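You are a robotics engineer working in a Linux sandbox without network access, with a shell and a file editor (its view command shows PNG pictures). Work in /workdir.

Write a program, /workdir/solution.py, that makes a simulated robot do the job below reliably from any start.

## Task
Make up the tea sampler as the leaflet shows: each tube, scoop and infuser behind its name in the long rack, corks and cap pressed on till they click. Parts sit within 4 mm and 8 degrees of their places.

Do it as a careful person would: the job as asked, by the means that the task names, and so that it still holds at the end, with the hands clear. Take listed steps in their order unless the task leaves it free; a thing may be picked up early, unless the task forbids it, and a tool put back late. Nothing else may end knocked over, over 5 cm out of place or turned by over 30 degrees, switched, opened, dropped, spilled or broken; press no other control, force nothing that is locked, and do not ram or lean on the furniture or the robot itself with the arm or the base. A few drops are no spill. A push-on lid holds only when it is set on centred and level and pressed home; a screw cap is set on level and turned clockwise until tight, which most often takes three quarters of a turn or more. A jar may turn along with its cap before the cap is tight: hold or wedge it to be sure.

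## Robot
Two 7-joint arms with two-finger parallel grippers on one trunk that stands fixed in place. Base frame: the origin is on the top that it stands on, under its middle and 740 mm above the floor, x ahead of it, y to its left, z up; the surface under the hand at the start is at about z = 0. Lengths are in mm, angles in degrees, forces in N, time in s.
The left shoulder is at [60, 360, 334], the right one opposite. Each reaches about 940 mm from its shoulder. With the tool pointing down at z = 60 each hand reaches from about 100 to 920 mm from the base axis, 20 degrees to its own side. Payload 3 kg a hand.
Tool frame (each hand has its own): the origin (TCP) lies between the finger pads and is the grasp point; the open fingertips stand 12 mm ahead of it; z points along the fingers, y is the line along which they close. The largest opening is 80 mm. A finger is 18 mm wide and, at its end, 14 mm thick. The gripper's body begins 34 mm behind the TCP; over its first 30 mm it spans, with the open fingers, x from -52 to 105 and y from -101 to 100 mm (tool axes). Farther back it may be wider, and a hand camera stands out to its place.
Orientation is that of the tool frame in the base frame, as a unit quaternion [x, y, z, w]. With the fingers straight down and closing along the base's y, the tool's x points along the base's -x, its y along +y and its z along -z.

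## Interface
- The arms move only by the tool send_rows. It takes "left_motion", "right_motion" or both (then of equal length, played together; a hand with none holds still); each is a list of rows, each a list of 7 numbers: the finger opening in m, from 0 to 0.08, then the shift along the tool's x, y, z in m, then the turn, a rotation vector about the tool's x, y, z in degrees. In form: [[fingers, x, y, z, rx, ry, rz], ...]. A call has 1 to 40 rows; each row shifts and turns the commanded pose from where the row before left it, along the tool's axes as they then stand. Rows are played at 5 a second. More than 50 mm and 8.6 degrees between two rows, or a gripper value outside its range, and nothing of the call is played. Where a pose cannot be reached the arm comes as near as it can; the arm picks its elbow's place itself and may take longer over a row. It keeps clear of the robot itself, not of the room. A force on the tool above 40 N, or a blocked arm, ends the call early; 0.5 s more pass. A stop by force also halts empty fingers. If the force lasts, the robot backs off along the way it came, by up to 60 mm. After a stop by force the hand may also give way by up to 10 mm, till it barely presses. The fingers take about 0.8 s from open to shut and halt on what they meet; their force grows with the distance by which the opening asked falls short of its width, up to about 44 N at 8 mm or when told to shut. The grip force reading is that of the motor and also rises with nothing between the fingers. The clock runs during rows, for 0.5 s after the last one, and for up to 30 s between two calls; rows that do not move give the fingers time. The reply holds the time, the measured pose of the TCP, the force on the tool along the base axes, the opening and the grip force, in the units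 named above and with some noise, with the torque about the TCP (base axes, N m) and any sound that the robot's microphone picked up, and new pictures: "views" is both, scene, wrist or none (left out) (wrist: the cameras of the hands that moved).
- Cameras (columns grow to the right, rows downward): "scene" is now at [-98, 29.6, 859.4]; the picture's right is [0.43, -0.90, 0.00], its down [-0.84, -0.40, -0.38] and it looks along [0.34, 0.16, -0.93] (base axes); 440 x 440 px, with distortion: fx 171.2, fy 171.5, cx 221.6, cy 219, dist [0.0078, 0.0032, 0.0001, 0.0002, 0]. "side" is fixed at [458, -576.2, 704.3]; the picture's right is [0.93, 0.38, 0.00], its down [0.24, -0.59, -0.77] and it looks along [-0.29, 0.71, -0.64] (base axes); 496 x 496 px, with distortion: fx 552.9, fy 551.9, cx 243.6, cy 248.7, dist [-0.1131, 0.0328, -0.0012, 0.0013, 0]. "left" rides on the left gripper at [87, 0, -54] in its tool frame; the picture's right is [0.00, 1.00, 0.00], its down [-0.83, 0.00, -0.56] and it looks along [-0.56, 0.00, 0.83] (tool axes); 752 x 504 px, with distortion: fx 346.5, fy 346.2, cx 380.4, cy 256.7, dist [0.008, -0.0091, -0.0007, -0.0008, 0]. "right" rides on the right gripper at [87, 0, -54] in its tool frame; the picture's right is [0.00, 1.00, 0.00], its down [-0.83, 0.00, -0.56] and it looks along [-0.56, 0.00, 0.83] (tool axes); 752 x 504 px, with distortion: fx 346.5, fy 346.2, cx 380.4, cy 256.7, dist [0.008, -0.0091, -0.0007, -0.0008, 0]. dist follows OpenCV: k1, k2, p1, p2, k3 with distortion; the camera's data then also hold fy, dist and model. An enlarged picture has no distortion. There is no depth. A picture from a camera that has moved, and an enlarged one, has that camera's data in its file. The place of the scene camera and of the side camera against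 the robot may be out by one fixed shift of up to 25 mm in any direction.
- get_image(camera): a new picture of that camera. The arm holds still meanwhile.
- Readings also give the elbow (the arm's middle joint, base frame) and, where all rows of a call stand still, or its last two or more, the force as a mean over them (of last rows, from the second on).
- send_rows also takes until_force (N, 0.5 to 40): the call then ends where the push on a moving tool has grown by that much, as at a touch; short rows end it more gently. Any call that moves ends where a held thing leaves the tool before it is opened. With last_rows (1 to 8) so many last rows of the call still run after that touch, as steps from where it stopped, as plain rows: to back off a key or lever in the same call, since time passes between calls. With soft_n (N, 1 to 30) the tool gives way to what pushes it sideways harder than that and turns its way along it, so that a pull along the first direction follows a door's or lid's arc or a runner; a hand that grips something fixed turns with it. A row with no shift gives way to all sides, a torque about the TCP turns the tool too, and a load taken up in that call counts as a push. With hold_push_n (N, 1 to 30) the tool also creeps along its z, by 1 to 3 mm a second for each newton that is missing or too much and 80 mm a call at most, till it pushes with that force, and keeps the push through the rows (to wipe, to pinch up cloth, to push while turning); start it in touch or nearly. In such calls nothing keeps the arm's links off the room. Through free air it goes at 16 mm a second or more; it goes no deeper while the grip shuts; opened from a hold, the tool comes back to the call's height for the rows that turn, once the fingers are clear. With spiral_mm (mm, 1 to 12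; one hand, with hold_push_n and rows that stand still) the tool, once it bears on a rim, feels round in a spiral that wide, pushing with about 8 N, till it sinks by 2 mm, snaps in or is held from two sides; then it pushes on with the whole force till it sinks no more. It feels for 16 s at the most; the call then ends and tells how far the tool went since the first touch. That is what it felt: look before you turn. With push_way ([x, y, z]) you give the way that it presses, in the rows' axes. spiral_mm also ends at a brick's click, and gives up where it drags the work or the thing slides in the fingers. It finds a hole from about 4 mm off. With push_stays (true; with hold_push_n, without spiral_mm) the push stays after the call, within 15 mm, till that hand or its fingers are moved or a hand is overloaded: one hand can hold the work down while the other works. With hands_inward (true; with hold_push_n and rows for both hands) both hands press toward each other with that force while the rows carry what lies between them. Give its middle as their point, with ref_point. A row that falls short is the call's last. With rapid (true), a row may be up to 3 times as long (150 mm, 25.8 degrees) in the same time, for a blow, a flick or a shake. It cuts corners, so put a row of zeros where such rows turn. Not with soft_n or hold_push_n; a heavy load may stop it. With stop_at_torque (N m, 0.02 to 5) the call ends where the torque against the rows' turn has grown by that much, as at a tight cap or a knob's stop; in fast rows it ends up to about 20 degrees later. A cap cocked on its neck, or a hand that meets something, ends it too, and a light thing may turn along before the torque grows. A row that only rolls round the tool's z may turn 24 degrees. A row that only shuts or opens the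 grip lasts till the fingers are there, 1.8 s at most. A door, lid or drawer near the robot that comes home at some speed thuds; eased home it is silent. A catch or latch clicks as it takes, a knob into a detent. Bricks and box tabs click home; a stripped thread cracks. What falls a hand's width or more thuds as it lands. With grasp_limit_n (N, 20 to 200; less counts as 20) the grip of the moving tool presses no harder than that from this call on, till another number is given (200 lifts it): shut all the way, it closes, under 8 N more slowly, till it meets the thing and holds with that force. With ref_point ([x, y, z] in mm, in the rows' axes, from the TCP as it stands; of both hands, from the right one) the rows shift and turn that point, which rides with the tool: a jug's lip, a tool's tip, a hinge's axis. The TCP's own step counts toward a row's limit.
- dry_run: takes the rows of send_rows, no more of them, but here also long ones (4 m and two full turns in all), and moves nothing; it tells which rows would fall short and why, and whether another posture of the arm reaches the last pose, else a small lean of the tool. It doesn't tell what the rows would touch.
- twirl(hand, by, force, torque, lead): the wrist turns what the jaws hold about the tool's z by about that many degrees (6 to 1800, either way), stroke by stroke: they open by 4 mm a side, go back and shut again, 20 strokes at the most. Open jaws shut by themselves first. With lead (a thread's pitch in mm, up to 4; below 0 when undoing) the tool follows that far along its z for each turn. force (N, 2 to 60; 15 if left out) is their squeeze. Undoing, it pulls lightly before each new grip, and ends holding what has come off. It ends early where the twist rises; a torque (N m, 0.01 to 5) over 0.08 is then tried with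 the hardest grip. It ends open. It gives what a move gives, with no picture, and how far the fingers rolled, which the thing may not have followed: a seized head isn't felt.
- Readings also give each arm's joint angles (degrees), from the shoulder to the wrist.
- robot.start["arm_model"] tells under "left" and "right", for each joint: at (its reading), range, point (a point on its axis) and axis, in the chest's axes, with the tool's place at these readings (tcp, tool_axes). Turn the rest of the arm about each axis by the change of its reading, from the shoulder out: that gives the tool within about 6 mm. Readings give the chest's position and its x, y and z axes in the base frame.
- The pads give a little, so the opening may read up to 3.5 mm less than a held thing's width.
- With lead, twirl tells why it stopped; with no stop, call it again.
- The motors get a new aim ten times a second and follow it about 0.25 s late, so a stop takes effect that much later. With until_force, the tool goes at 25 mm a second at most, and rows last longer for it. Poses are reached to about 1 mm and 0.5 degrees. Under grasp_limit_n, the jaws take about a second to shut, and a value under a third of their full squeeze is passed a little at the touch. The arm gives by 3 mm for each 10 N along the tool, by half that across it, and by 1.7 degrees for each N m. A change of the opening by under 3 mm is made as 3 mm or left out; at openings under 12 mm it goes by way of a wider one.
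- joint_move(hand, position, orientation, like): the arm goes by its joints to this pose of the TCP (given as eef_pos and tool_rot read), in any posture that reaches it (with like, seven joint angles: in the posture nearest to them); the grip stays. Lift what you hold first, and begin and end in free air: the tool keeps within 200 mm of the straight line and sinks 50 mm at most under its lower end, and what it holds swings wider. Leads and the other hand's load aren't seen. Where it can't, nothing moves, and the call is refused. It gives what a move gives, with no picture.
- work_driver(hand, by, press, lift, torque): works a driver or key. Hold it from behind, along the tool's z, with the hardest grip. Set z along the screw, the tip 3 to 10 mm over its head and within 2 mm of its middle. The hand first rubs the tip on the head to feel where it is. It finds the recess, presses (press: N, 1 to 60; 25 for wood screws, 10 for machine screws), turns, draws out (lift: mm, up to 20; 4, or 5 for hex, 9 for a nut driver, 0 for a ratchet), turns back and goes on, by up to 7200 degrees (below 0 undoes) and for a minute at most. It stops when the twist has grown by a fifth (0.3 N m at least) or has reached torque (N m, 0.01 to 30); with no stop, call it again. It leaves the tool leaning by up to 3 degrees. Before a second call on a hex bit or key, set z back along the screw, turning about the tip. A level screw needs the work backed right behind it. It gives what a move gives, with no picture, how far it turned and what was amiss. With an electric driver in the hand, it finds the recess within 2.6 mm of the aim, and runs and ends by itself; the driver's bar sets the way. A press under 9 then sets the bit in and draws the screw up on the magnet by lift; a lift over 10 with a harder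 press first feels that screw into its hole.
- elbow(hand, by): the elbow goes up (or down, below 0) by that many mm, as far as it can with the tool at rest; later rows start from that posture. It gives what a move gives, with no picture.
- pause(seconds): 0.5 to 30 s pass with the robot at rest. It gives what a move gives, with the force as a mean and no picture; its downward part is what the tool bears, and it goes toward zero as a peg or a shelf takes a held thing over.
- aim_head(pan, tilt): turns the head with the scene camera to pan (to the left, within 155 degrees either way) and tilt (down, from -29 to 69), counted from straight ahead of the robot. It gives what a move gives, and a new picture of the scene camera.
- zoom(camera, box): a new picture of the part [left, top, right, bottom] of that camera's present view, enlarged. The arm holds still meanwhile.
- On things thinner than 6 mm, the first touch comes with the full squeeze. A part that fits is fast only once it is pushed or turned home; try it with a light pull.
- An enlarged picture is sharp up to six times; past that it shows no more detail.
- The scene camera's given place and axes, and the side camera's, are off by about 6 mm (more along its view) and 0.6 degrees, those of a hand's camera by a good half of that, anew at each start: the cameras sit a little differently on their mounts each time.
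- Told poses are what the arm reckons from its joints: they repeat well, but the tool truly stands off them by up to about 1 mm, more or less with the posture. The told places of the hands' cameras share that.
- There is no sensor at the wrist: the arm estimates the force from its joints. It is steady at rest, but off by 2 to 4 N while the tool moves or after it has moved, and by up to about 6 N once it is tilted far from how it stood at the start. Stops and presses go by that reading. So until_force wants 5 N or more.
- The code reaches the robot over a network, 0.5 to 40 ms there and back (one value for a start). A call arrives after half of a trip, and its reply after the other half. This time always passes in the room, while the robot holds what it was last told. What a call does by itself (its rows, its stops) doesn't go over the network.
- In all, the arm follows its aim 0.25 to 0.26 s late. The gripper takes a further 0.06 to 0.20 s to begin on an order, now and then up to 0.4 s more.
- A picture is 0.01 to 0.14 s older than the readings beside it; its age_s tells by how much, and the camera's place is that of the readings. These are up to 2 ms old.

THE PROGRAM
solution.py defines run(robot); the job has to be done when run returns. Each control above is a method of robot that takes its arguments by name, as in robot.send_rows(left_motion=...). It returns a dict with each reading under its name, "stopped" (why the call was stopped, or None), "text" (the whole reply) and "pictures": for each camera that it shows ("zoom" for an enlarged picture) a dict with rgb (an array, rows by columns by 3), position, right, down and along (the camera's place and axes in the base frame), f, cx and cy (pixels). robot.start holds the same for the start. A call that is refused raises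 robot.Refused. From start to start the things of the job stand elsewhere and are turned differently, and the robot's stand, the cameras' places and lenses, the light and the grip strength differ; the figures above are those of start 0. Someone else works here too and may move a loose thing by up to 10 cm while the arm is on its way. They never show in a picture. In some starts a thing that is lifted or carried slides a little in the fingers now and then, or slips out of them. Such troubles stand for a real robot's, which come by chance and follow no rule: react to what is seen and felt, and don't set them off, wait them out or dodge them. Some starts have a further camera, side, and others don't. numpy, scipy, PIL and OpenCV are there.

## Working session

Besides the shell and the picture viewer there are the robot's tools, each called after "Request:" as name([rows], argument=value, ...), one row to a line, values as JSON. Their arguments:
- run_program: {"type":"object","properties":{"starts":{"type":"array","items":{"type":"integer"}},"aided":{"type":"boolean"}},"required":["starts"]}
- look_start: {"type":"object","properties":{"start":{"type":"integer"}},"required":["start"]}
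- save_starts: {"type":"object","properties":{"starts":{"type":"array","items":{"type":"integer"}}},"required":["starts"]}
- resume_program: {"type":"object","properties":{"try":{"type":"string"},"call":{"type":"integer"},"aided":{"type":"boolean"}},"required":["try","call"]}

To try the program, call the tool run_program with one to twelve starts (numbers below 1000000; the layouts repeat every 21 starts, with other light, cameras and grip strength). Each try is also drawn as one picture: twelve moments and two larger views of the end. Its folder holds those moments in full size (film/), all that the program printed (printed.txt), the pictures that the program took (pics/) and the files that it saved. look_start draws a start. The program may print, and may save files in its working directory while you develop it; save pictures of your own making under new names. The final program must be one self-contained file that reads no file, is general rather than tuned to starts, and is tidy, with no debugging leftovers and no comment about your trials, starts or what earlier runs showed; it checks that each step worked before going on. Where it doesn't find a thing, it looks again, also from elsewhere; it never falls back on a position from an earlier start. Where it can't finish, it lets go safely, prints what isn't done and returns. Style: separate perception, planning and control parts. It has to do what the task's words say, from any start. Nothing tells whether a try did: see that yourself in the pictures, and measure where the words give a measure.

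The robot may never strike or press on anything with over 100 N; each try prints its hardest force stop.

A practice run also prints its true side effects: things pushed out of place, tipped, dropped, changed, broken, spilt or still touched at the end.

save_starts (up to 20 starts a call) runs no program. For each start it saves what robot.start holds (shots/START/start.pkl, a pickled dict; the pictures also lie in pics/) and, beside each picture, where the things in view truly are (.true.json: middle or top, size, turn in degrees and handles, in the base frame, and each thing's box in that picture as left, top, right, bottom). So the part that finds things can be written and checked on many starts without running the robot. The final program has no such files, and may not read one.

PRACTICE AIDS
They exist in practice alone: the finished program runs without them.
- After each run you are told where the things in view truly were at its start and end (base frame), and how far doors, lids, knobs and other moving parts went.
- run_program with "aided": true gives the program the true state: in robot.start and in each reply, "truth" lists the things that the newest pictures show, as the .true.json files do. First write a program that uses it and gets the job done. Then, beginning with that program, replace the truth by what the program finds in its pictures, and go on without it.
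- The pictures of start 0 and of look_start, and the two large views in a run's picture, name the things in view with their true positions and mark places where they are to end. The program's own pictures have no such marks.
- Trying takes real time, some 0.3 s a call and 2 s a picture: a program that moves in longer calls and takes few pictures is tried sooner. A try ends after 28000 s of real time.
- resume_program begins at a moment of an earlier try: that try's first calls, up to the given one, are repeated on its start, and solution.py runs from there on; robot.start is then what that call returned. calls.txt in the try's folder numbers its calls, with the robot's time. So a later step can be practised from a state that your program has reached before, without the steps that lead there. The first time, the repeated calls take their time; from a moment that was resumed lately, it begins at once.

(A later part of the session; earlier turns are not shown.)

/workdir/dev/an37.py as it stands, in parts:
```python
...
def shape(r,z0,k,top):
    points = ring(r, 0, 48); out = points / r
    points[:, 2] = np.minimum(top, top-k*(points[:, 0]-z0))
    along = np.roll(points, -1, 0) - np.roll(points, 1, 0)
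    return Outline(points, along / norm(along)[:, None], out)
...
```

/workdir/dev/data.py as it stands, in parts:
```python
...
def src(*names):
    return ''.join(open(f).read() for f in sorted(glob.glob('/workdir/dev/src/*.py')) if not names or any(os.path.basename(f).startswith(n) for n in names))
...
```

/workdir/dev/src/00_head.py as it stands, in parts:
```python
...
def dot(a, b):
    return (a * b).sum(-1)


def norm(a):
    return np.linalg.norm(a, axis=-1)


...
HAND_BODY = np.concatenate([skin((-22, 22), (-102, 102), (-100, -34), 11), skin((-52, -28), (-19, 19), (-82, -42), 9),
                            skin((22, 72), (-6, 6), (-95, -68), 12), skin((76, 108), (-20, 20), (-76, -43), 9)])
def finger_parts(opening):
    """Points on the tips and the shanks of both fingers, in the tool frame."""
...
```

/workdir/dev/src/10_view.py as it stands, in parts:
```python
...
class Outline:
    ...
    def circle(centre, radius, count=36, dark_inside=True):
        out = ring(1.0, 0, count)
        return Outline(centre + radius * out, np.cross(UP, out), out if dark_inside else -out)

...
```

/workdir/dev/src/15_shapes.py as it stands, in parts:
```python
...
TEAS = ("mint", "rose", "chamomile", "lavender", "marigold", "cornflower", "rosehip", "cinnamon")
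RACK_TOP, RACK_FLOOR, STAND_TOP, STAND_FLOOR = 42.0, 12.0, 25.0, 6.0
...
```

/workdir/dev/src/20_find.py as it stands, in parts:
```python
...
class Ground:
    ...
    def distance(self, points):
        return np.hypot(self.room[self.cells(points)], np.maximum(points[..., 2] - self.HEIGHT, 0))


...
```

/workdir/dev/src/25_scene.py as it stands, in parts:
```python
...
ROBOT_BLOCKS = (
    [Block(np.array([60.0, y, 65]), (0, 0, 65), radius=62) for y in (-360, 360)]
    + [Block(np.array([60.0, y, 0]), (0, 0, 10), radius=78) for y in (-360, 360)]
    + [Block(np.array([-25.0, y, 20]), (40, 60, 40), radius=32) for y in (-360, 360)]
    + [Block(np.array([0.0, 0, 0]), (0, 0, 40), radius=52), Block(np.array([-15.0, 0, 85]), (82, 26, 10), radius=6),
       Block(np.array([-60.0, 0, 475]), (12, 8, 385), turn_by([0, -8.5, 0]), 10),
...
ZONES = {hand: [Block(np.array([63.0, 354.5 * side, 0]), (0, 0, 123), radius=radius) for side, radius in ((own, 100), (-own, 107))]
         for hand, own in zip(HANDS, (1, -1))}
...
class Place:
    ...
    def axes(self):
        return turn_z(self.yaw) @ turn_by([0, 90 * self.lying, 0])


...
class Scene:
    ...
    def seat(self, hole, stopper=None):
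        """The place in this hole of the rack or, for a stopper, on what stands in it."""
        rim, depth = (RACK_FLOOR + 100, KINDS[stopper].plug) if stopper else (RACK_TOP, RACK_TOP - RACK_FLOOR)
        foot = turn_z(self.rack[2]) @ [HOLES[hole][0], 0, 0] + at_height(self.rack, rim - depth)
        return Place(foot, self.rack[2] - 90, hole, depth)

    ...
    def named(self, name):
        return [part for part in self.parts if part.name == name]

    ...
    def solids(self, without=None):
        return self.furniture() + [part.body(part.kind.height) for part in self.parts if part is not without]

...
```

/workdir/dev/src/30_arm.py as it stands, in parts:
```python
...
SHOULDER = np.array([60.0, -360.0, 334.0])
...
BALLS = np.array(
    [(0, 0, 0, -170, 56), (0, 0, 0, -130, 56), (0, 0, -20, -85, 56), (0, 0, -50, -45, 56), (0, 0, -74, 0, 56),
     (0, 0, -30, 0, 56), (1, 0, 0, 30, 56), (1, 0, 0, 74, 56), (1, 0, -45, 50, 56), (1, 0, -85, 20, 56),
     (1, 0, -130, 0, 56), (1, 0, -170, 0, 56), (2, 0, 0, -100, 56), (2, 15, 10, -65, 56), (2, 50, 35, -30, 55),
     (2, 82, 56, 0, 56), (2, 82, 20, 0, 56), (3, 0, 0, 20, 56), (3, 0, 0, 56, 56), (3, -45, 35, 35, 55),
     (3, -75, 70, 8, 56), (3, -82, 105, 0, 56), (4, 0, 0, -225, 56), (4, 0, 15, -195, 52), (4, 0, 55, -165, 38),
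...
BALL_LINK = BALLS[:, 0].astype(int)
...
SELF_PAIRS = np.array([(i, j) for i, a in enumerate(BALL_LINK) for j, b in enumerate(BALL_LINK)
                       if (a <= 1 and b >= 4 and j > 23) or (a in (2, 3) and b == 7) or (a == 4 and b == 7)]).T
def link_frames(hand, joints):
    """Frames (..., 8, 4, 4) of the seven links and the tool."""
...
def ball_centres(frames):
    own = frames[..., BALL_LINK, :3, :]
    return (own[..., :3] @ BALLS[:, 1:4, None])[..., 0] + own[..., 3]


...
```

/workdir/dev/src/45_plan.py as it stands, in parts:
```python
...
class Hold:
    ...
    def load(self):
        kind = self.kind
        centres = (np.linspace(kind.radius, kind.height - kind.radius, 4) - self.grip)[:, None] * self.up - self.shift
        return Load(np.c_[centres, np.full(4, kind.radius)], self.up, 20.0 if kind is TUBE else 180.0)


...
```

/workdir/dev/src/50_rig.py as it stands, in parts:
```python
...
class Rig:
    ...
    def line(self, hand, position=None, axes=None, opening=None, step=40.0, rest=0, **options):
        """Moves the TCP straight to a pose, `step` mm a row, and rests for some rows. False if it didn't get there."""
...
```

```bash
cd /workdir && cat > dev/an42.py <<'E'
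import sys,re,collections; sys.path.insert(0,'dev')
from data import *
exec(src()); np.set_printoptions(precision=0,suppress=True,linewidth=200)
D=pickle.load(open('dev/probes2.pkl','rb'))
hit=[];free=[];oph=[];opf=[]
for h,oq,q,op,w,fine in D:
    F=link_frames('right',q); C=ball_centres(F); mv=BALL_LINK>=2
    mast=min((bl.distance(C[mv])-BALLS[mv,4]).min() for bl in ROBOT_BLOCKS[6:])
    if 'body' in w:
        if mast>15: hit.append(q); oph.append(op)
        f=list(fine[-8:-1:3])
    elif w=='free': f=list(fine[::-5][:5])
    else: continue
    free+=f; opf+=[op]*len(f)
hit,free=np.array(hit),np.array(free); oph=np.array(oph); opf=np.array(opf)
FH,FF=link_frames('right',hit),link_frames('right',free)
def seg(P,a,b):
    d=b-a; t=np.clip(dot(P-a,d)/dot(d,d),0,1); return norm(P-a-t[...,None]*d)
def place(F,link,p): return F[:,link,:3,:3]@p+F[:,link,:3,3]
B0=np.array([(7,2,39,-8,17.5),(7,1,80.5,-49,21),(7,84,0,-71,21.5),(7,-46,0,-56,10),(7,0,63,-115,32),(6,0,0,68,46),(5,88,0,0,46),(5,88,38,0,46),(5,0,0,8,50),(4,0,82,0,50),(4,0,35,0,50)],float)
def balls(x):
    B=B0.copy(); B[:,1:]=x.reshape(-1,4); M=B[[0,1,4]]*[1,1,-1,1,1]; return np.r_[B,M]
def gaps(x,F):
    B=balls(x[14:]); P=np.stack([place(F,int(b[0]),b[1:4]) for b in B],1)
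    g=[ZONES['right'][0].distance(P)]
    for l in (0,1): c=x[7*l:7*l+7]; g.append(seg(P,place(F,l,c[:3])[:,None],place(F,l,c[3:6])[:,None])-c[6])
    return np.stack(g,1)-B[:,4]
x0=np.r_[0,0,-150,0,-50,0,80, 0,0,50,0,-150,0,80,B0[:,1:].ravel()]
prior=np.r_[np.full(14,30.),np.full(20,3.),np.full(len(x0)-34,10.)]
g=gaps(x0,FF).min((1,2)); FF=FF[g<45]; print(len(FF))
print('start hit',np.percentile(gaps(x0,FH).min((1,2)),[0,1,5,25,50,75,95,99,100]))
def res(x): return np.r_[gaps(x,FH).min((1,2))/3,np.minimum(gaps(x,FF).min((1,2)),0)/3,(x-x0)/prior]
r=least_squares(res,x0,loss='soft_l1',max_nfev=30); x=r.x
print(x[:7],x[7:14]); print(balls(x[14:])[:len(B0)])
G=gaps(x,FH); g=G.min((1,2)); print('hit',np.percentile(g,[0,1,5,25,50,75,95,99,100])); print('free',np.percentile(gaps(x,FF).min((1,2)),[0,1,5,25,50]))
am=G.reshape(len(G),-1).argmin(1)
for k in np.unique(am): print(tuple(map(int,divmod(k,G.shape[2]))),(am==k).sum(),np.percentile(g[am==k],[5,50,95]),end=' | ')
pickle.dump((x,hit,free,oph,opf),open('/tmp/self.pkl','wb'))
E
OMP_NUM_THREADS=1 python3 dev/an42.py
```

```text
7865
start hit [-61. -54. -46. -25. -10.   2.  18.  29.  48.]
[-17.  -8. -75. -17. -46. -14.  57.] [-16. -33.  33. -14. -70. -27.  79.]
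[[   7.    1.   45.  -16.   24.]
 [   7.    5.   79.  -65.   34.]
 [   7.   75.    0.  -71.   24.]
 [   7.  -63.   -1.  -55.   18.]
 [   7.   -0.   63. -115.   32.]
 [   6.   -0.   -0.   68.   46.]
 [   5.   97.   27.  -32.   58.]
 [   5.  109.   21.    3.   54.]
 [   5.    0.   -0.    8.   50.]
 [   4.   18.   80.  -19.   54.]
 [   4.    0.   35.    0.   50.]]
hit [-35. -27. -15.  -2.   5.  18.  39.  48.  59.]
free [-37. -11.  -0.  16.  30.]
(0, 0) 76 [-12.   2.  12.] | (0, 1) 14 [-12.  -3.  26.] | (0, 2) 3 [-10.  24.  31.] | (0, 3) 1 [10. 10. 10.] | (0, 9) 1 [-25. -25. -25.] | (0, 11) 83 [-7.  1. 16.] | (0, 12) 11 [-15.  -1.  13.] | (1, 0) 142 [-23.   5.  44.] | (1, 1) 58 [-9.  6. 29.] | (1, 2) 11 [-7.  6. 37.] | (1, 3) 19 [-15.  11.  33.] | (1, 6) 13 [-5.  4.  9.] | (1, 7) 5 [-3. 12. 24.] | (1, 9) 9 [-0. 19. 22.] | (1, 11) 149 [-15.  11.  47.] | (1, 12) 74 [-13.  15.  36.] | (2, 0) 89 [-16.   5.  41.] | (2, 1) 45 [-19.   2.  33.] | (2, 2) 11 [-8.  0. 15.] | (2, 3) 9 [-5.  1. 28.] | (2, 6) 2 [-1. -0.  0.] | (2, 7) 2 [-0.  2.  5.] | (2, 9) 9 [-1.  3. 28.] | (2, 11) 91 [-13.  13.  41.] | (2, 12) 26 [-10.  12.  28.] | 
```

```bash
cd /workdir && cat > dev/an43.py <<'E'
import sys,re,collections; sys.path.insert(0,'dev')
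from data import *
exec(src()); np.set_printoptions(precision=0,suppress=True,linewidth=200)
D=pickle.load(open('dev/probes2.pkl','rb'))
hit=[];free=[];mh=[];mf=[]
for h,oq,q,op,w,fine in D:
    F=link_frames('right',q); C=ball_centres(F); mv=BALL_LINK>=2
    mast=min((bl.distance(C[mv])-BALLS[mv,4]).min() for bl in ROBOT_BLOCKS[4:])
    if 'body' in w:
        if mast>25: hit.append(q); mh.append((h=='left',op))
        f=list(fine[-8:-1:3])
    elif w=='free': f=list(fine[::-5][:5])
    else: continue
    free+=f; mf+=[(h=='left',op)]*len(f)
hit,free,mh,mf=map(np.array,(hit,free,mh,mf))
pickle.dump((hit,free,mh,mf),open('/tmp/self2.pkl','wb'))
# picture: tool centre (hand body middle) in link0 frame, hits vs free
def cl(Q):
    C=ball_centres(link_frames('right',Q)); a,b=SELF_PAIRS; G=norm(C[:,a]-C[:,b])-BALLS[a,4]-BALLS[b,4]+22*(BALL_LINK[a]==4)
    z=(ZONES['right'][0].distance(C[:,BALL_LINK>=2])-BALLS[BALL_LINK>=2,4]).min(1)
    return G.min(1),z,a[G.argmin(1)],b[G.argmin(1)]
g,z,a,b=cl(hit)
for left in (0,1):
  for op in (10,36,80):
    m=(mh[:,0]==left)&(mh[:,1]==op)&(z>30); print(left,op,m.sum(),np.percentile(g[m],[0,10,50,90,100]))
print('by own ball')
for k in np.unique(a):
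    m=(a==k)&(z>30)
    if m.sum()>8: print(BALLS[k],m.sum(),np.percentile(g[m],[0,10,50,90,100]))
print('by hand ball')
for k in np.unique(b):
    m=(b==k)&(z>30)
    if m.sum()>8: print(BALLS[k],m.sum(),np.percentile(g[m],[0,10,50,90,100]))
E
OMP_NUM_THREADS=1 python3 dev/an43.py
```

```text
0 10 126 [-49. -33.  -3.  17.  29.]
0 36 134 [-55. -35.  -1.  19.  34.]
0 80 131 [-55. -32.  -3.  17.  34.]
1 10 101 [-52. -27.  -7.  18.  32.]
1 36 115 [-47. -27.  -3.  14.  33.]
1 80 99 [-49. -33.  -7.  16.  33.]
by own ball
[  0.   0. -20. -85.  56.] 10 [-21. -19.  13.  21.  23.]
[  0.   0. -50. -45.  56.] 86 [-47. -32.  -1.  22.  33.]
[  0.   0. -74.   0.  56.] 381 [-55. -31.  -0.  17.  34.]
[  0.   0. -30.   0.  56.] 11 [-4. -2.  2. 11. 14.]
[ 1.  0.  0. 30. 56.] 13 [-19. -16.  -0.  15.  19.]
[ 1.  0.  0. 74. 56.] 200 [-52. -33. -12.  10.  34.]
by hand ball
[  4.   0.  92. -60.  35.] 17 [-30. -21. -10.   9.  10.]
[ 5. 88. 38.  0. 46.] 18 [ 2.  7. 12. 15. 16.]
[  7.   0. -80. -56.  27.] 102 [-48. -28.  -4.  16.  29.]
[  7.   0.  80. -56.  27.] 96 [-47. -27.  -1.  16.  32.]
[  7. -36.   0. -60.  26.] 33 [-55. -34.  -2.  18.  34.]
[  7.  90.   0. -58.  22.] 40 [-46. -33.  -9.   8.  11.]
[  7.   0. -50. -20.  16.] 12 [-49. -31. -21.   5.  17.]
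[  7.   0.  50. -20.  16.] 13 [-52. -38. -32.  -9.  13.]
[  7.   0. -47.   3.  11.] 185 [-53. -34.  -4.  17.  34.]
[ 7.  0. 47.  3. 11.] 176 [-55. -33.  -2.  21.  33.]
```

```bash
cd /workdir && cat > dev/an44.py <<'E'
import sys; sys.path.insert(0,'dev')
from data import *
exec(src()); np.set_printoptions(precision=0,suppress=True,linewidth=200)
hit,free,mh,mf=pickle.load(open('/tmp/self2.pkl','rb'))
pts=np.r_[HAND_BODY,np.concatenate(finger_parts(80))]
im=np.full((900,1500,3),255,np.uint8)
for Q,col,r in ((free[::3],(0,170,0),1),(hit,(0,0,255),2)):
    F=link_frames('right',Q); P=pts@F[:,7,:3,:3].swapaxes(1,2)+F[:,7:,:3,3]
    ax=np.c_[np.full(P.shape[:2],60.).ravel(),np.full(P.shape[:2],-360.).ravel(),np.clip(P[...,2],0,334).ravel()].reshape(P.shape)
    k=norm(P-ax).argmin(1); p=P[np.arange(len(P)),k]; d=p-SHOULDER
    l0=np.einsum('nij,ni->nj',F[:,0,:3,:3],d); l1=np.einsum('nij,ni->nj',F[:,1,:3,:3],d)
    for a,b,c in zip(d,l0,l1):
        cv2.circle(im,(int(norm(a[:2])*1.7),int(350-a[2]*1.6)),r,col,-1)
        if a[2]>-100:
            cv2.circle(im,(int(950+b[0]*1.2),int(230-b[1]*1.2)),r,col,-1)
            cv2.circle(im,(int(950+c[1]*1.2),int(680-c[2]*1.2)),r,col,-1)
for v in range(0,300,50): cv2.line(im,(int(v*1.7),0),(int(v*1.7),900),(180,180,180)); cv2.putText(im,str(v),(int(v*1.7),15),0,.5,(0,0,0))
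cv2.line(im,(0,350),(500,350),(0,0,0)); cv2.circle(im,(950,230),120,(0,0,0)); cv2.circle(im,(950,680),120,(0,0,0))
cv2.imwrite('v/a.png',im)
E
OMP_NUM_THREADS=1 python3 dev/an44.py
```

```text
(no output)
```

View /workdir/v/a.png

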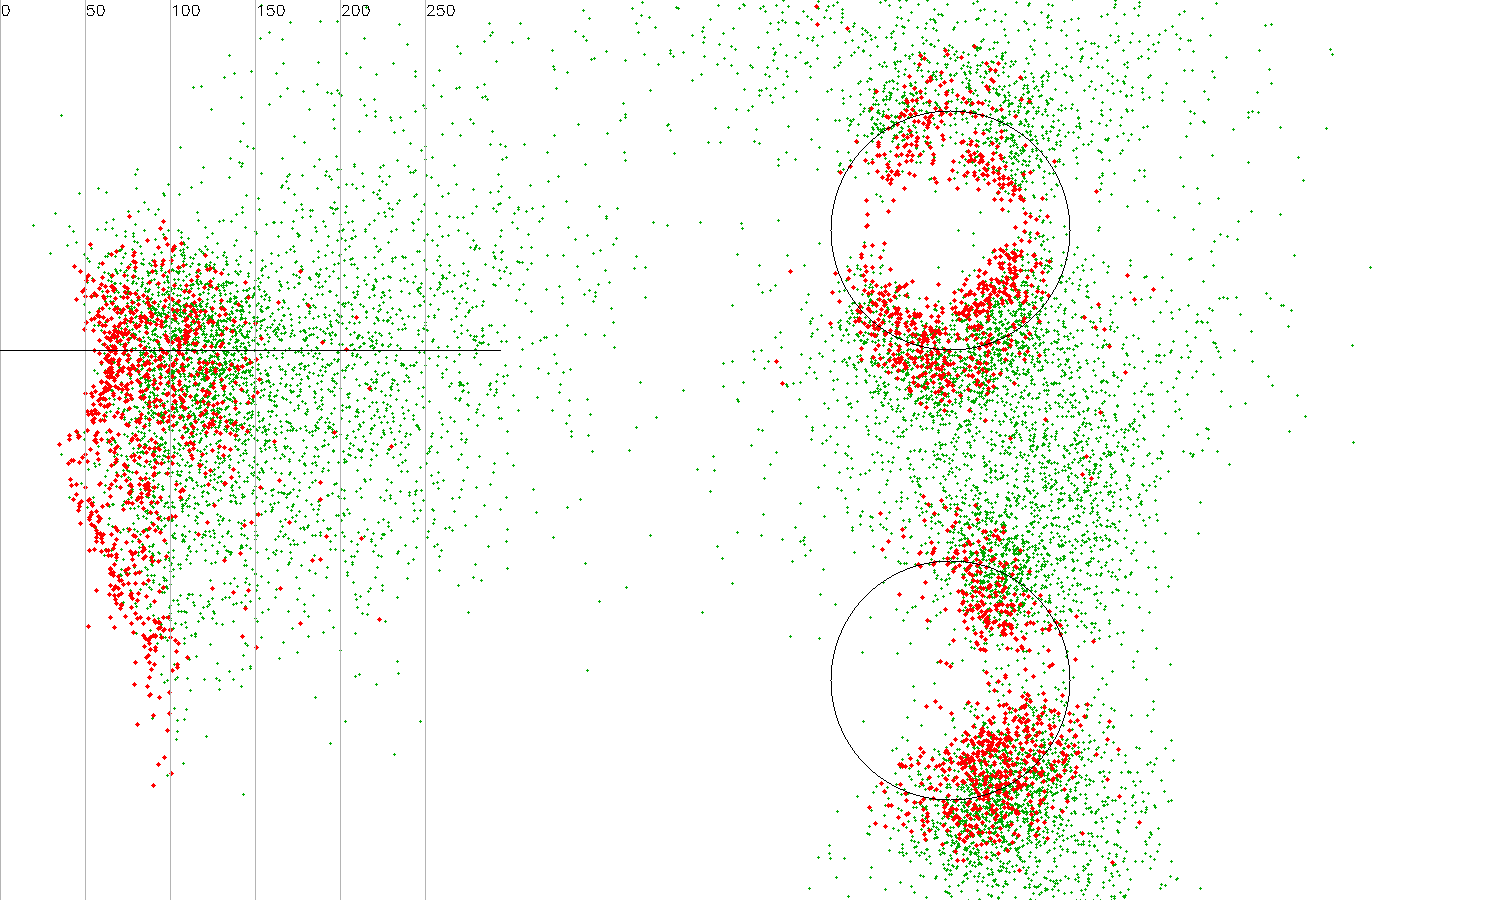

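```bash
cd /workdir && cat dev/an31.py; grep -h REFUSED runs/0{17,18,19,20}_*/notes.txt | cut -d' ' -f2- | sed 's/[0-9.]\+/N/g' | sort | uniq -c | cut -c1-300
```

```text
import sys,re; sys.path.insert(0,'dev')
from data import *
exec(src()); np.set_printoptions(precision=0,suppress=True,linewidth=200)
rows=[]
for run in sorted(glob.glob('runs/01[789]_start*')+glob.glob('runs/02*_start*')):
    if not os.path.exists(run+'/log.pkl'): continue
    log=pickle.load(open(run+'/log.pkl','rb')); last=None
    for c,(name,k,r,t) in enumerate(log):
        if name=='joint_move':
            h=k['hand']; a=np.array(last[h+'_joint angles']); b=np.array(k['like']); line=np.linspace(a,b,25); F=link_frames(h,line); tcp=F[:,7,:3,3]
            sp=Space(h,np.array(last[other_hand(h)+'_joint angles']),[]); cl=sp.clearance(line)
            d=tcp[-1]-tcp[0]; t_=np.clip((tcp-tcp[0])@d/(d@d+1e-9),0,1); dev=norm(tcp-tcp[0]-t_[:,None]*d).max()
            C=ball_centres(F); i,j=SELF_PAIRS; G=(norm(C[:,i]-C[:,j])-BALLS[i,4]-BALLS[j,4]).min(0); m=G.argmin()
            f=(cl.min(),dev,min(tcp[0,2],tcp[-1,2])-tcp[:,2].min(),joint_margin(a),joint_margin(b),G.min(),BALL_LINK[i[m]],BALL_LINK[j[m]],last[h+'_width'])
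            rows.append(('refused' in r,)+f)
            if 'refused' in r: print(run[5:],c,h[0],a,b,'clr,dev,sink,ma,mb,self,l,l,w',np.array(f))
        if 'left_eef_pos' in r: last=r
R=np.array(rows,float); print(len(R)); 
for j,n in enumerate('clr dev sink ma mb self'.split()): print(n,np.percentile(R[R[:,0]==0,j+1],[0,1,5,50,95,99,100]))
     44 REFUSED joint_move it found no way there; nothing movedgrep: runs/019_*/notes.txt: No such file or directory
```

```bash
cd /workdir && OMP_NUM_THREADS=1 python3 dev/an31.py | sed 's/ \+/ /g; s/\.//g; s/clr,dev,sink,ma,mb,self,l,l,w//' | awk '!s[$1 $3 $11 $12 $13 $14 $15]++' | cut -c1-170
```

```text
017_start44 330 l [-67 -15 88 142 72 32 -93] [ -91 17 107 146 14 53 -124]  [43 28 16 32 28 21 4 7 26]
017_start44 331 l [-67 -15 88 142 72 32 -93] [ -78 9 97 143 30 45 -117]  [43 13 4 32 31 21 4 7 26]
017_start44 332 l [-67 -15 88 142 72 32 -93] [ -88 19 96 143 10 53 -124]  [43 18 3 32 31 21 4 7 26]
017_start49 222 r [ 26 -44 2 129 -1 65 -96] [ 0 -62 0 100 0 65 0]  [37 57 0 45 37 15 4 7 37]
018_start50 3 r [ 18 -13 6 126 1 67 23] [ 0 -45 0 80 0 70 0]  [ 71 127 0 48 54 49 4 7 80]
018_start60 231 l [ 97 8 -90 128 16 57 -42] [103 -19 -71 124 -3 64 -93]  [37 21 0 46 50 15 4 7 26]
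018_start60 232 l [ 97 8 -90 128 16 57 -42] [ 112 -29 -69 136 -17 67 -124]  [37 28 15 46 38 15 4 7 26]
018_start60 233 l [ 97 8 -90 128 16 57 -42] [ 100 -23 -71 133 -10 64 -117]  [37 19 9 46 41 15 4 7 26]
018_start60 234 l [ 97 8 -90 128 16 57 -42] [ 108 -28 -69 137 -18 67 -132]  [37 25 21 46 37 15 4 7 26]
018_start60 235 l [ 97 8 -90 128 16 57 -42] [ 101 -21 -72 134 -7 58 -105]  [37 18 11 46 40 15 4 7 26]
020_start67 647 r [ 6 39 81 135 -52 52 -152] [ -7 -35 68 125 -61 74 -72]  [ 34 111 0 39 49 15 4 7 19]
020_start67 649 r [-55 12 136 123 -90 111 -64] [-40 32 101 127 -21 86 -12]  [37 57 0 28 47 15 4 7 19]
020_start67 651 r [-65 8 119 128 -2 82 -30] [-45 30 92 130 23 71 5]  [50 9 0 45 44 28 4 7 19]
020_start75 561 l [ 24 -38 -40 121 -7 84 13] [ 52 -33 -83 162 -17 97 28]  [ 7 72 0 53 12 7 0 7 80]
020_start75 563 l [ 26 -11 -51 163 -4 93 8] [ 39 -22 -67 162 -11 95 18]  [15 0 0 11 12 15 0 7 80]
020_start75 565 l [ 24 -15 -50 163 -6 93 11] [ 52 -33 -83 162 -17 97 28]  [ 7 4 0 11 12 7 0 7 80]
020_start75 572 l [ 36 -16 -57 158 -7 94 22] [ 52 -33 -83 162 -17 97 28]  [ 7 5 0 16 12 7 0 7 80]
020_start75 575 l [ 45 -22 -67 158 -16 100 27] [ 52 -33 -83 162 -17 97 28]  [ 7 2 0 16 12 7 0 7 80]
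020_start75 578 l [ 43 -19 -61 163 -0 91 14] [ 52 -33 -83 162 -17 97 28]  [ 7 6 0 11 12 7 0 7 80]
020_start76 553 l [ 67 38 -101 141 51 118 6] [ 82 48 -99 159 54 132 13]  [13 9 0 33 15 13 0 7 24]
020_start76 601 l [ 62 36 -98 137 51 117 8] [ 82 48 -99 159 54 132 13]  [13 11 0 37 15 13 0 7 24]
020_start76 694 l [ 72 39 -98 148 50 122 10] [ 82 48 -99 159 54 132 13]  [13 2 0 26 15 13 0 7 24]
020_start76 740 l [ 67 37 -103 142 53 116 9] [ 82 48 -99 159 54 132 13]  [13 10 0 32 15 13 0 7 24]
020_start83 515 r [ 14 -16 22 157 -160 -19 -19] [ 36 -15 11 156 -87 18 -20]  [56 26 0 4 18 34 4 7 26]
020_start83 517 r [ -33 -45 73 145 -112 -21 23] [ 12 -30 37 151 -62 18 0]  [71 29 0 12 23 49 4 7 26]
020_start83 519 r [ -33 -45 73 145 -112 -21 23] [ -4 -33 49 151 -58 19 -6]  [66 41 0 12 23 44 4 7 26]
020_start83 520 r [ -33 -45 73 145 -112 -21 23] [ 0 -33 46 150 -61 19 -11]  [62 37 0 12 24 40 4 7 26]
020_start83 521 r [ -33 -45 73 145 -112 -21 23] [ -6 -32 47 151 -58 18 -2]  [69 47 0 12 23 47 4 7 26]
020_start83 545 r [ 42 -36 20 167 -151 -30 -31] [ 49 -24 9 161 -76 14 -14]  [48 58 0 3 13 28 4 7 26]
020_start83 547 r [ -13 -46 63 147 -113 -25 38] [ 20 -29 31 150 -57 17 19]  [80 55 0 8 24 58 4 7 26]
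020_start83 549 r [ -13 -46 63 147 -113 -25 38] [ 9 -35 29 155 -62 18 11]  [80 62 0 8 19 58 4 7 26]
020_start83 550 r [ -13 -46 63 147 -113 -25 38] [ 11 -33 35 151 -66 15 -8]  [64 48 0 8 23 42 4 7 26]
020_start83 551 r [ -13 -46 63 147 -113 -25 38] [ 15 -32 33 154 -57 17 17]  [80 58 0 8 20 58 4 7 26]
020_start83 575 r [ 46 -30 23 159 -160 -30 -11] [ 53 -24 12 160 -92 9 -29]  [33 47 0 3 14 29 4 7 26]
020_start83 577 r [ 11 -33 53 150 -124 -11 15] [ 59 -19 1 162 -24 48 -47]  [41 90 0 22 12 19 4 7 26]
020_start83 579 r [ 11 -33 53 150 -124 -11 15] [ 51 -24 10 169 -23 42 -60]  [37 71 0 22 5 15 4 7 26]
020_start83 580 r [ 11 -33 53 150 -124 -11 15] [ 45 -17 8 159 -25 44 -61]  [37 99 0 22 15 15 4 7 26]
020_start83 581 r [ 11 -33 53 150 -124 -11 15] [ 55 -21 7 166 -26 43 -57]  [38 69 0 22 8 16 4 7 26]
5808
clr [-51 21 31 53 80 86 92]
dev [ 0 0 1 19 89 116 127]
sink [ 0 0 0 0 8 17 39]
ma [ 0 3 12 40 71 80 84]
mb [ 3 8 13 39 71 81 84]
self [ 2 15 15 35 60 66 70]
```

```bash
cd /workdir && cat dev/why5.py; cat dev/plan_test.py; cat dev/data.py; ls runs/020_start69 runs/020_start75 | head -30; grep -v "route\|see \|rack \|feel\|press\|grip" runs/020_start75/notes.txt | cut -c1-170 | tail -50
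```

```text
import sys,time; sys.path.insert(0,'dev')
from data import *
exec(src()); np.set_printoptions(precision=1,suppress=True,linewidth=200)
sc=pickle.load(open('dev/sd27.pkl','rb')); sc.barred=[]
for t in TEAS: sc.named(t)[0].place=sc.seat(t)
p=min(sc.named('cork'),key=lambda p:p.middle[1])
P=Planner(sc,p,{h:PARK for h in HANDS}); solids=[b for b in P.solids if b.distance(p.middle)<260]
BODY=np.concatenate([HAND_BODY,skin((-52, -28), (-19, 19), (-82, -42), 3)])
for hand in HANDS[1:]:
 for side in (-21,21):
  for tip in ((0,0),(4,3),(3,6),(8,-3)):
    R=[]
    for l in range(-70,60,5):
        H=Hold(hand,p.kind,p.place,l,False,tip); T=np.arange(-180,180,3.); A=np.array([H.axes(p.place,t) for t in T]); tcp=H.tcp(p.place,A)+side*A[:,:,1]
        B=BODY@A.swapaxes(1,2)+tcp[:,None]; Z=ZONE_BALLS[:,:3]@A.swapaxes(1,2)+tcp[:,None]
        zz=ZONES[hand][hand=='left'].distance(Z)-ZONE_BALLS[:,3]
        g=np.c_[zz.min(1),least_distance(B,solids),least_distance(B,[sc.ground])]
        m=np.minimum(g[:,0],g[:,1:].min(1)-1)
        for i in np.argsort(-m)[:4]:
            if m[i]<-12: continue
            Q=postures(hand,tcp[i],A[i]); c=-9; 
            if len(Q):
                cs=Space(hand,PARK,P.solids).comfort(Q[None],False); c=cs.max(); q=Q[cs.argmax()]
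                R.append((round(m[i],1),l,T[i],g[i],zz[i].argmin(),round(c,2),q.round()))
    print(hand,side,tip)
    for r in sorted(R,key=lambda r:-r[0])[:1]+sorted([r for r in R if r[5]>0],key=lambda r:-r[0])[:2]: print('   ',*r)
import sys,time; sys.path.insert(0,'dev')
from data import *
exec(src()); np.set_printoptions(precision=2,suppress=True,linewidth=200)
def load(n):
    sc=pickle.load(open('dev/sd%d.pkl'%n,'rb')); sc.barred=[]
    if len(sc.named('cork'))>8: sc.parts=[p for p in sc.parts if not (p.name=='cork' and p.place.lying)]
    return sc
def sim(n):
    sc=load(n); J={h:PARK for h in HANDS}; out=[]; t0=time.time()
    def do(part,c,end):
        h=c.hold.hand; J[other_hand(h)]=PARK; J[h]=c.put.hover; part.place=c.target
        out.append('%s%s%s%s%s'%(part.name[:2] if part.name!='cork' else 'k',h[0].upper(),c.hold.lean or '',c.hold.tip if c.hold.tip[0] else '','' if c.mark>=.5 else '(%.2f)'%c.mark)+end)
    def move(part,target):
        for k in range(3):
            c=Planner(sc,part,J).plan(target)
            if not c or c.mark<.13: pickle.dump((sc,part,target),open('/tmp/hard_%d_%s_%d.pkl'%(n%21,part.name,len(out)),'wb'))
            if not c: out.append('%s NONE'%part.name[:5]); part.place=target; return
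            do(part,c,'' if c.target is target else '>')
            if c.target is target: return
    for part in [p for p in sc.parts if p.kind.plug]:
        c=early_carry(sc,part,J)
        if c: do(part,c,'!')
    for t in TEAS: move(sc.named(t)[0],sc.seat(t))
    corks=sc.named('cork'); D=norm(np.array([c.middle for c in corks])[:,None]-[sc.seat(t).foot for t in TEAS])**2
    for i,j in sorted(zip(*linear_sum_assignment(D)),key=lambda p:p[1]): move(corks[i],sc.seat(TEAS[j],'cork'))
    for t in ('scoop','infuser'): move(sc.named(t)[0],sc.seat(t))
    move(sc.named('cap')[0],sc.seat('infuser','cap'))
    print(n%21,round(time.time()-t0),' '.join(o for o in out if any(c in o for c in '(!>N')),flush=True)
if __name__=='__main__':
  for n in map(int,sys.argv[1:]): sim(n)
import pickle, glob, os, json, cv2, numpy as np
def shots(run):
    """yield (index, tag, camera, picture dict, last readings)"""
    log=pickle.load(open(run+'/log.pkl','rb'))
    files=sorted(glob.glob(run+'/pics/*.png')); byn={}
    metas=[(f,json.load(open(f[:-4]+'.json'))) for f in files]
    last=None; k=0; out=[]
    for i,(n,a,r,t) in enumerate(log):
        if 'left_eef_pos' in r: last=r
        for cam,p in r['pics'].items():
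            for j,(f,m) in enumerate(metas):
                if f.endswith('_'+cam+'.png') and np.allclose(m['position'],p['position']) and m.get('age_s')==p.get('age_s') and m['f']==p['f'] and m['cx']==p['cx']:
                    metas.pop(j); pic=dict(p); pic['file']=f
                    out.append((i,t,a.get('camera',cam),pic,last)); break
    return out
def withrgb(p):
    p=dict(p); p['rgb']=cv2.imread(p['file'])[:,:,::-1].copy(); return p
def truth(run):
    log=pickle.load(open(run+'/log.pkl','rb')); return log[0][2].get('truth')
def src(*names):
    return ''.join(open(f).read() for f in sorted(glob.glob('/workdir/dev/src/*.py')) if not names or any(os.path.basename(f).startswith(n) for n in names))
def views(G,run,hand,tags=None,mount=np.zeros(6)):
    out=[]
    for i,t,c,p,r in shots(run):
        if c==hand and (tags is None or t in tags):
            v=G['View'](withrgb(p),np.array(r[c+'_eef_pos']),r[c+'_width'],mount); v.index=i; v.tag=t; v.file=p['file']; v.r=r; out.append(v)
    return out
def draw(view,outlines,centre=None,half=60,size=400,gain=1.0):
    uv=[view.project(o.points if hasattr(o,'points') else o) for o in outlines]
    c=np.concatenate(uv).mean(0) if centre is None else view.project(centre)
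    s=size/(2*half); M=np.array([[s,0,size/2-s*c[0]],[0,s,size/2-s*c[1]]])
    im=cv2.warpAffine(np.clip(view.rgb*gain,0,255).astype(np.uint8)[:,:,::-1].copy(),M,(size,size),flags=cv2.INTER_CUBIC)
    for k,U in enumerate(uv):
        for u in U: cv2.circle(im,tuple(np.round(((u-c)*s+size/2)*4).astype(int).tolist()),5,[(0,255,0),(255,0,255),(255,255,0)][k%3],-1,cv2.LINE_AA,2)
    return im
def survey(G,n,tags=('survey',)):
    M=pickle.load(open('/workdir/dev/m13.pkl','rb'))[n]; run='/workdir/runs/%s_start%d'%('013' if n<33 else '014',n)
    return [v for h in ('left','right') for v in views(G,run,h,tags,M[h])],truth(run),M['pose']
def mounts(run):
    import re
    t=open(run+'/notes.txt').read(); m=re.findall(r'calibrated \[([^\]]*)\]',t); return {h:np.array(x.replace(',',' ').split(),float)[:6] for h,x in zip(('right','left'),m)}
def view_at(G,run,*calls):
    M=mounts(run); out={}
    for i,t,c,p,r in shots(run):
        if i in calls and c in M:
            v=G['View'](withrgb(p),np.array(r[c+'_eef_pos']),r[c+'_width'],M[c]); v.index=i; v.r=r; v.hand=c; out[i]=v
    return [out[i] for i in calls]
runs/020_start69:
calls.txt
film
film.png
log.pkl
notes.txt
pics
printed.txt
solution.py

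runs/020_start75:
calls.txt
film
film.png
log.pkl
notes.txt
pics
printed.txt
solution.py
24 calibrated [0.22, -0.06, -1.84, -0.18, -0.29, 0.03, 265.95, 103.15, -88.67] 0.99
39 calibrated [2.21, -0.63, -6.55, 0.17, -0.08, -0.23, 266.83, 103.14, -88.51] 0.98
39 way round [np.float64(0.88), np.float64(0.07)]
39 parts 19
39 CARRY mint [ 287. -219.    6.] to mint ('right', 15, False, (0, 0)) -180.0 -15.0 0.54 1.0 1.0
68 CARRY rose [300. 423.   6.] to rose ('right', 15, False, (0, 0)) 90.0 -60.0 1.0 1.0 1.0
99 CARRY chamomile [ 367. -260.    6.] to chamomile ('right', 0, False, (0, 0)) 0.0 -120.0 0.62 1.0 1.0
127 CARRY lavender [351. 527.   6.] to lavender ('left', 0, False, (0, 0)) 30.0 90.0 0.62 1.0 0.67
157 CARRY marigold [ 300. -276.    6.] to marigold ('left', 0, False, (0, 0)) -120.0 129.0 0.85 1.0 0.94
180 CARRY cornflower [412. 497.   6.] to cornflower ('left', 0, False, (0, 0)) 75.0 -120.0 0.91 1.0 1.0
204 CARRY rosehip [326. 475.   6.] to rosehip ('left', 15, False, (0, 0)) 168.0 -120.0 0.77 1.0 1.0
230 CARRY cinnamon [ 274. -163.    6.] to cinnamon ('left', 0, False, (0, 0)) -45.0 129.0 0.96 1.0 1.0
253 CARRY cork [171. 195.  -0.] to mint ('right', 0, False, (0, 0)) -6.0 -129.0 0.82 1.0 1.0
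283 CARRY cork [359. 141.  -0.] to rose ('right', 0, False, (0, 0)) 150.0 -60.0 0.98 1.0 1.0
313 CARRY cork [390. 298.  -0.] to chamomile ('right', 0, False, (0, 0)) 105.0 -75.0 1.0 1.0 1.0
355 CARRY cork [114.  22.   1.] to lavender ('right', 30, False, (0, 0)) -135.0 -66.0 1.0 1.0 1.0
384 CARRY cork [88. 84.  0.] to marigold ('right', 0, False, (0, 0)) -162.0 -66.0 0.9 1.0 1.0
414 CARRY cork [402. -46.   0.] to cornflower ('right', 0, False, (0, 0)) 90.0 -75.0 1.0 1.0 1.0
439 CARRY cork [  29. -153.    0.] to rosehip ('left', 15, False, (0, 0)) -135.0 -63.0 0.74 1.0 1.0
472 SETBACK ('cork', 'cinnamon') no cork found that can be brought to its place
489 again 19 [([167.0, 397.0, 13.0], False), ([138.0, -25.0, 13.0], False)]
489 SETBACK ('cork', 'cinnamon') no cork found that can be brought to its place
506 again 19 [([167.0, 398.0, 13.0], False), ([138.0, -24.0, 13.0], False)]
506 SETBACK ('cork', 'cinnamon') no cork found that can be brought to its place
523 again 19 [([167.0, 398.0, 13.0], False), ([138.0, -25.0, 13.0], False)]
523 SETBACK ('cork', 'cinnamon') no cork found that can be brought to its place
540 again 19 [([167.0, 398.0, 13.0], False), ([138.0, -24.0, 13.0], False)]
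540 SETBACK ('cork', 'cinnamon') no cork found that can be brought to its place
557 again 19 [([167.0, 398.0, 13.0], False), ([138.0, -24.0, 13.0], False)]
557 CARRY cork [167. 398.  -0.] to None ('left', -50, False, (4, 3)) 24.0 99.0 0.06 1.0 1.0
560 REFUSED joint_move it found no way there; nothing moved
562 REFUSED joint_move it found no way there; nothing moved
564 REFUSED joint_move it found no way there; nothing moved
566 REFUSED joint_move it found no way there; nothing moved
568 REFUSED joint_move it found no way there; nothing moved
571 REFUSED joint_move it found no way there; nothing moved
574 REFUSED joint_move it found no way there; nothing moved
577 REFUSED joint_move it found no way there; nothing moved
579 SETBACK ('cork', 'cinnamon') no way there
579 SETBACK ('cork', 'cinnamon') no cork found that can be brought to its place
581 real 1981 cpu 298
```

View /workdir/runs/020_start75/film.png

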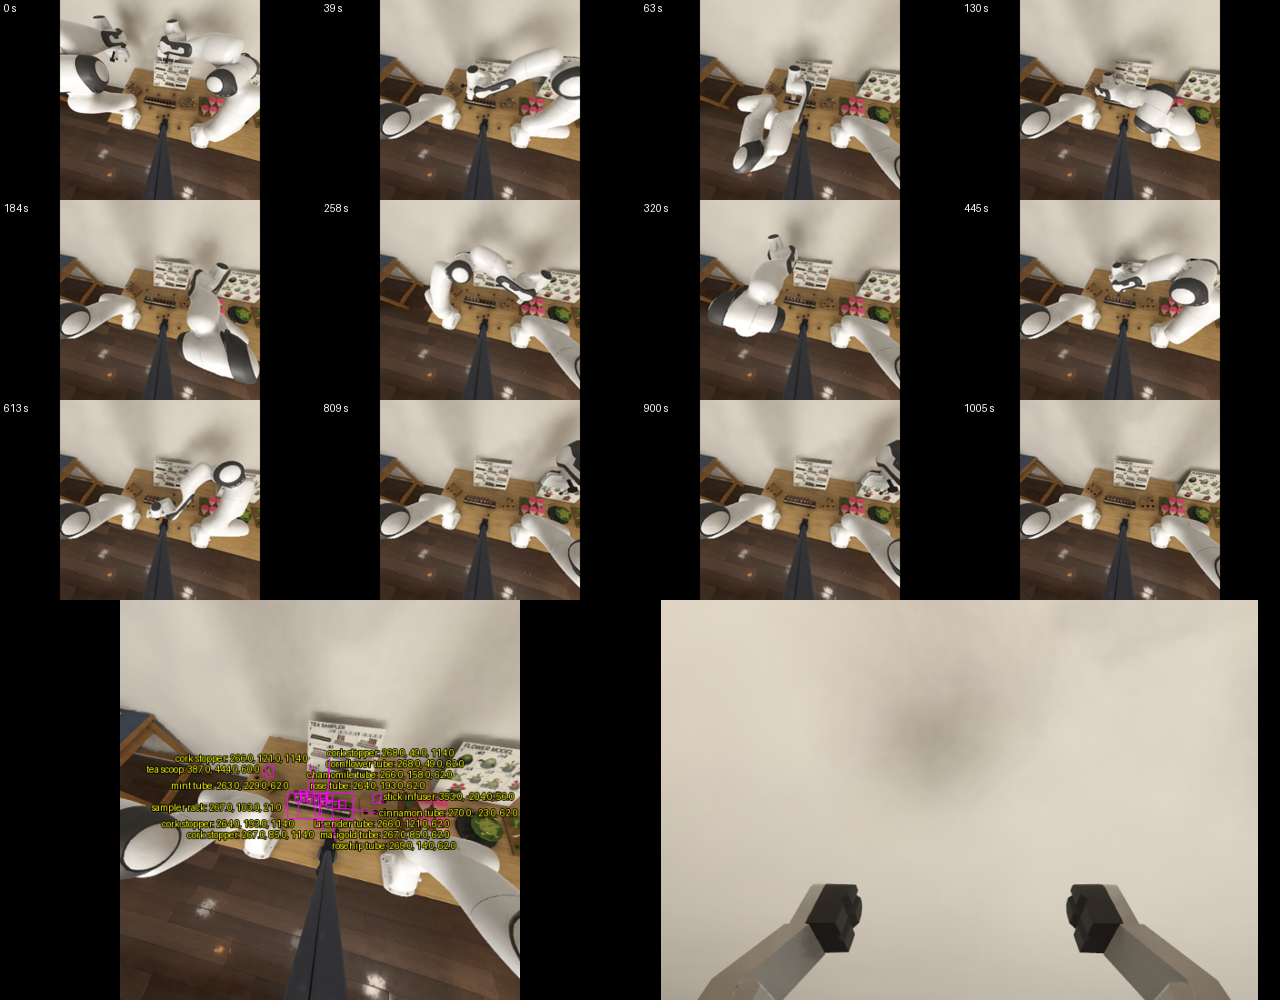

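```bash
cd /workdir && cat > dev/top.py <<'E'
import sys; sys.path.insert(0,'dev')
from data import *
exec(src()); np.set_printoptions(precision=0,suppress=True,linewidth=200)
ims=[]
for n,c in ((27,(170,-348)),(33,(168,398))):
    sc=pickle.load(open('dev/sd%d.pkl'%n,'rb')); sc.barred=[]
    for t in TEAS: sc.named(t)[0].place=sc.seat(t)
    g=np.stack(np.meshgrid(np.arange(220,-220,-.6)+c[0],np.arange(220,-220,-.6)+c[1],indexing='ij'),-1)
    im=np.full(g.shape[:2]+(3,),255,np.uint8)
    for z,col in ((3,200),(20,150),(60,90),(100,0)):
        P=np.concatenate([g,np.full(g.shape[:2]+(1,),z)],-1)
        d=np.min([b.distance(P) for b in sc.solids()[1:]+ROBOT_BLOCKS],0); im[d<0]=col
    P[...,2]=20; im[(sc.ground.distance(P)<0)&(im[...,0]==255)]=(200,255,200)
    d=np.min([z.distance(P) for z in ZONES['left' if c[1]>0 else 'right']],0); im[np.abs(d)<.6]=(0,0,255)
    ims.append(im); print([(b.centre,b.half,np.degrees(np.arctan2(b.axes[1,0],b.axes[0,0])).round()) for b in sc.stands],STAND_TOP)
cv2.imwrite('v/a.png',np.hstack(ims))
E
python3 dev/top.py
```

```text
[(array([ 306., -293.,    0.]), (57, 82, 25.0), np.float64(-3.0)), (array([366., 336.,   0.]), (57, 82, 25.0), np.float64(9.0))] 25.0
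[(array([ 320., -211.,    0.]), (57, 82, 25.0), np.float64(13.0)), (array([356., 460.,   0.]), (57, 82, 25.0), np.float64(-26.0))] 25.0
```

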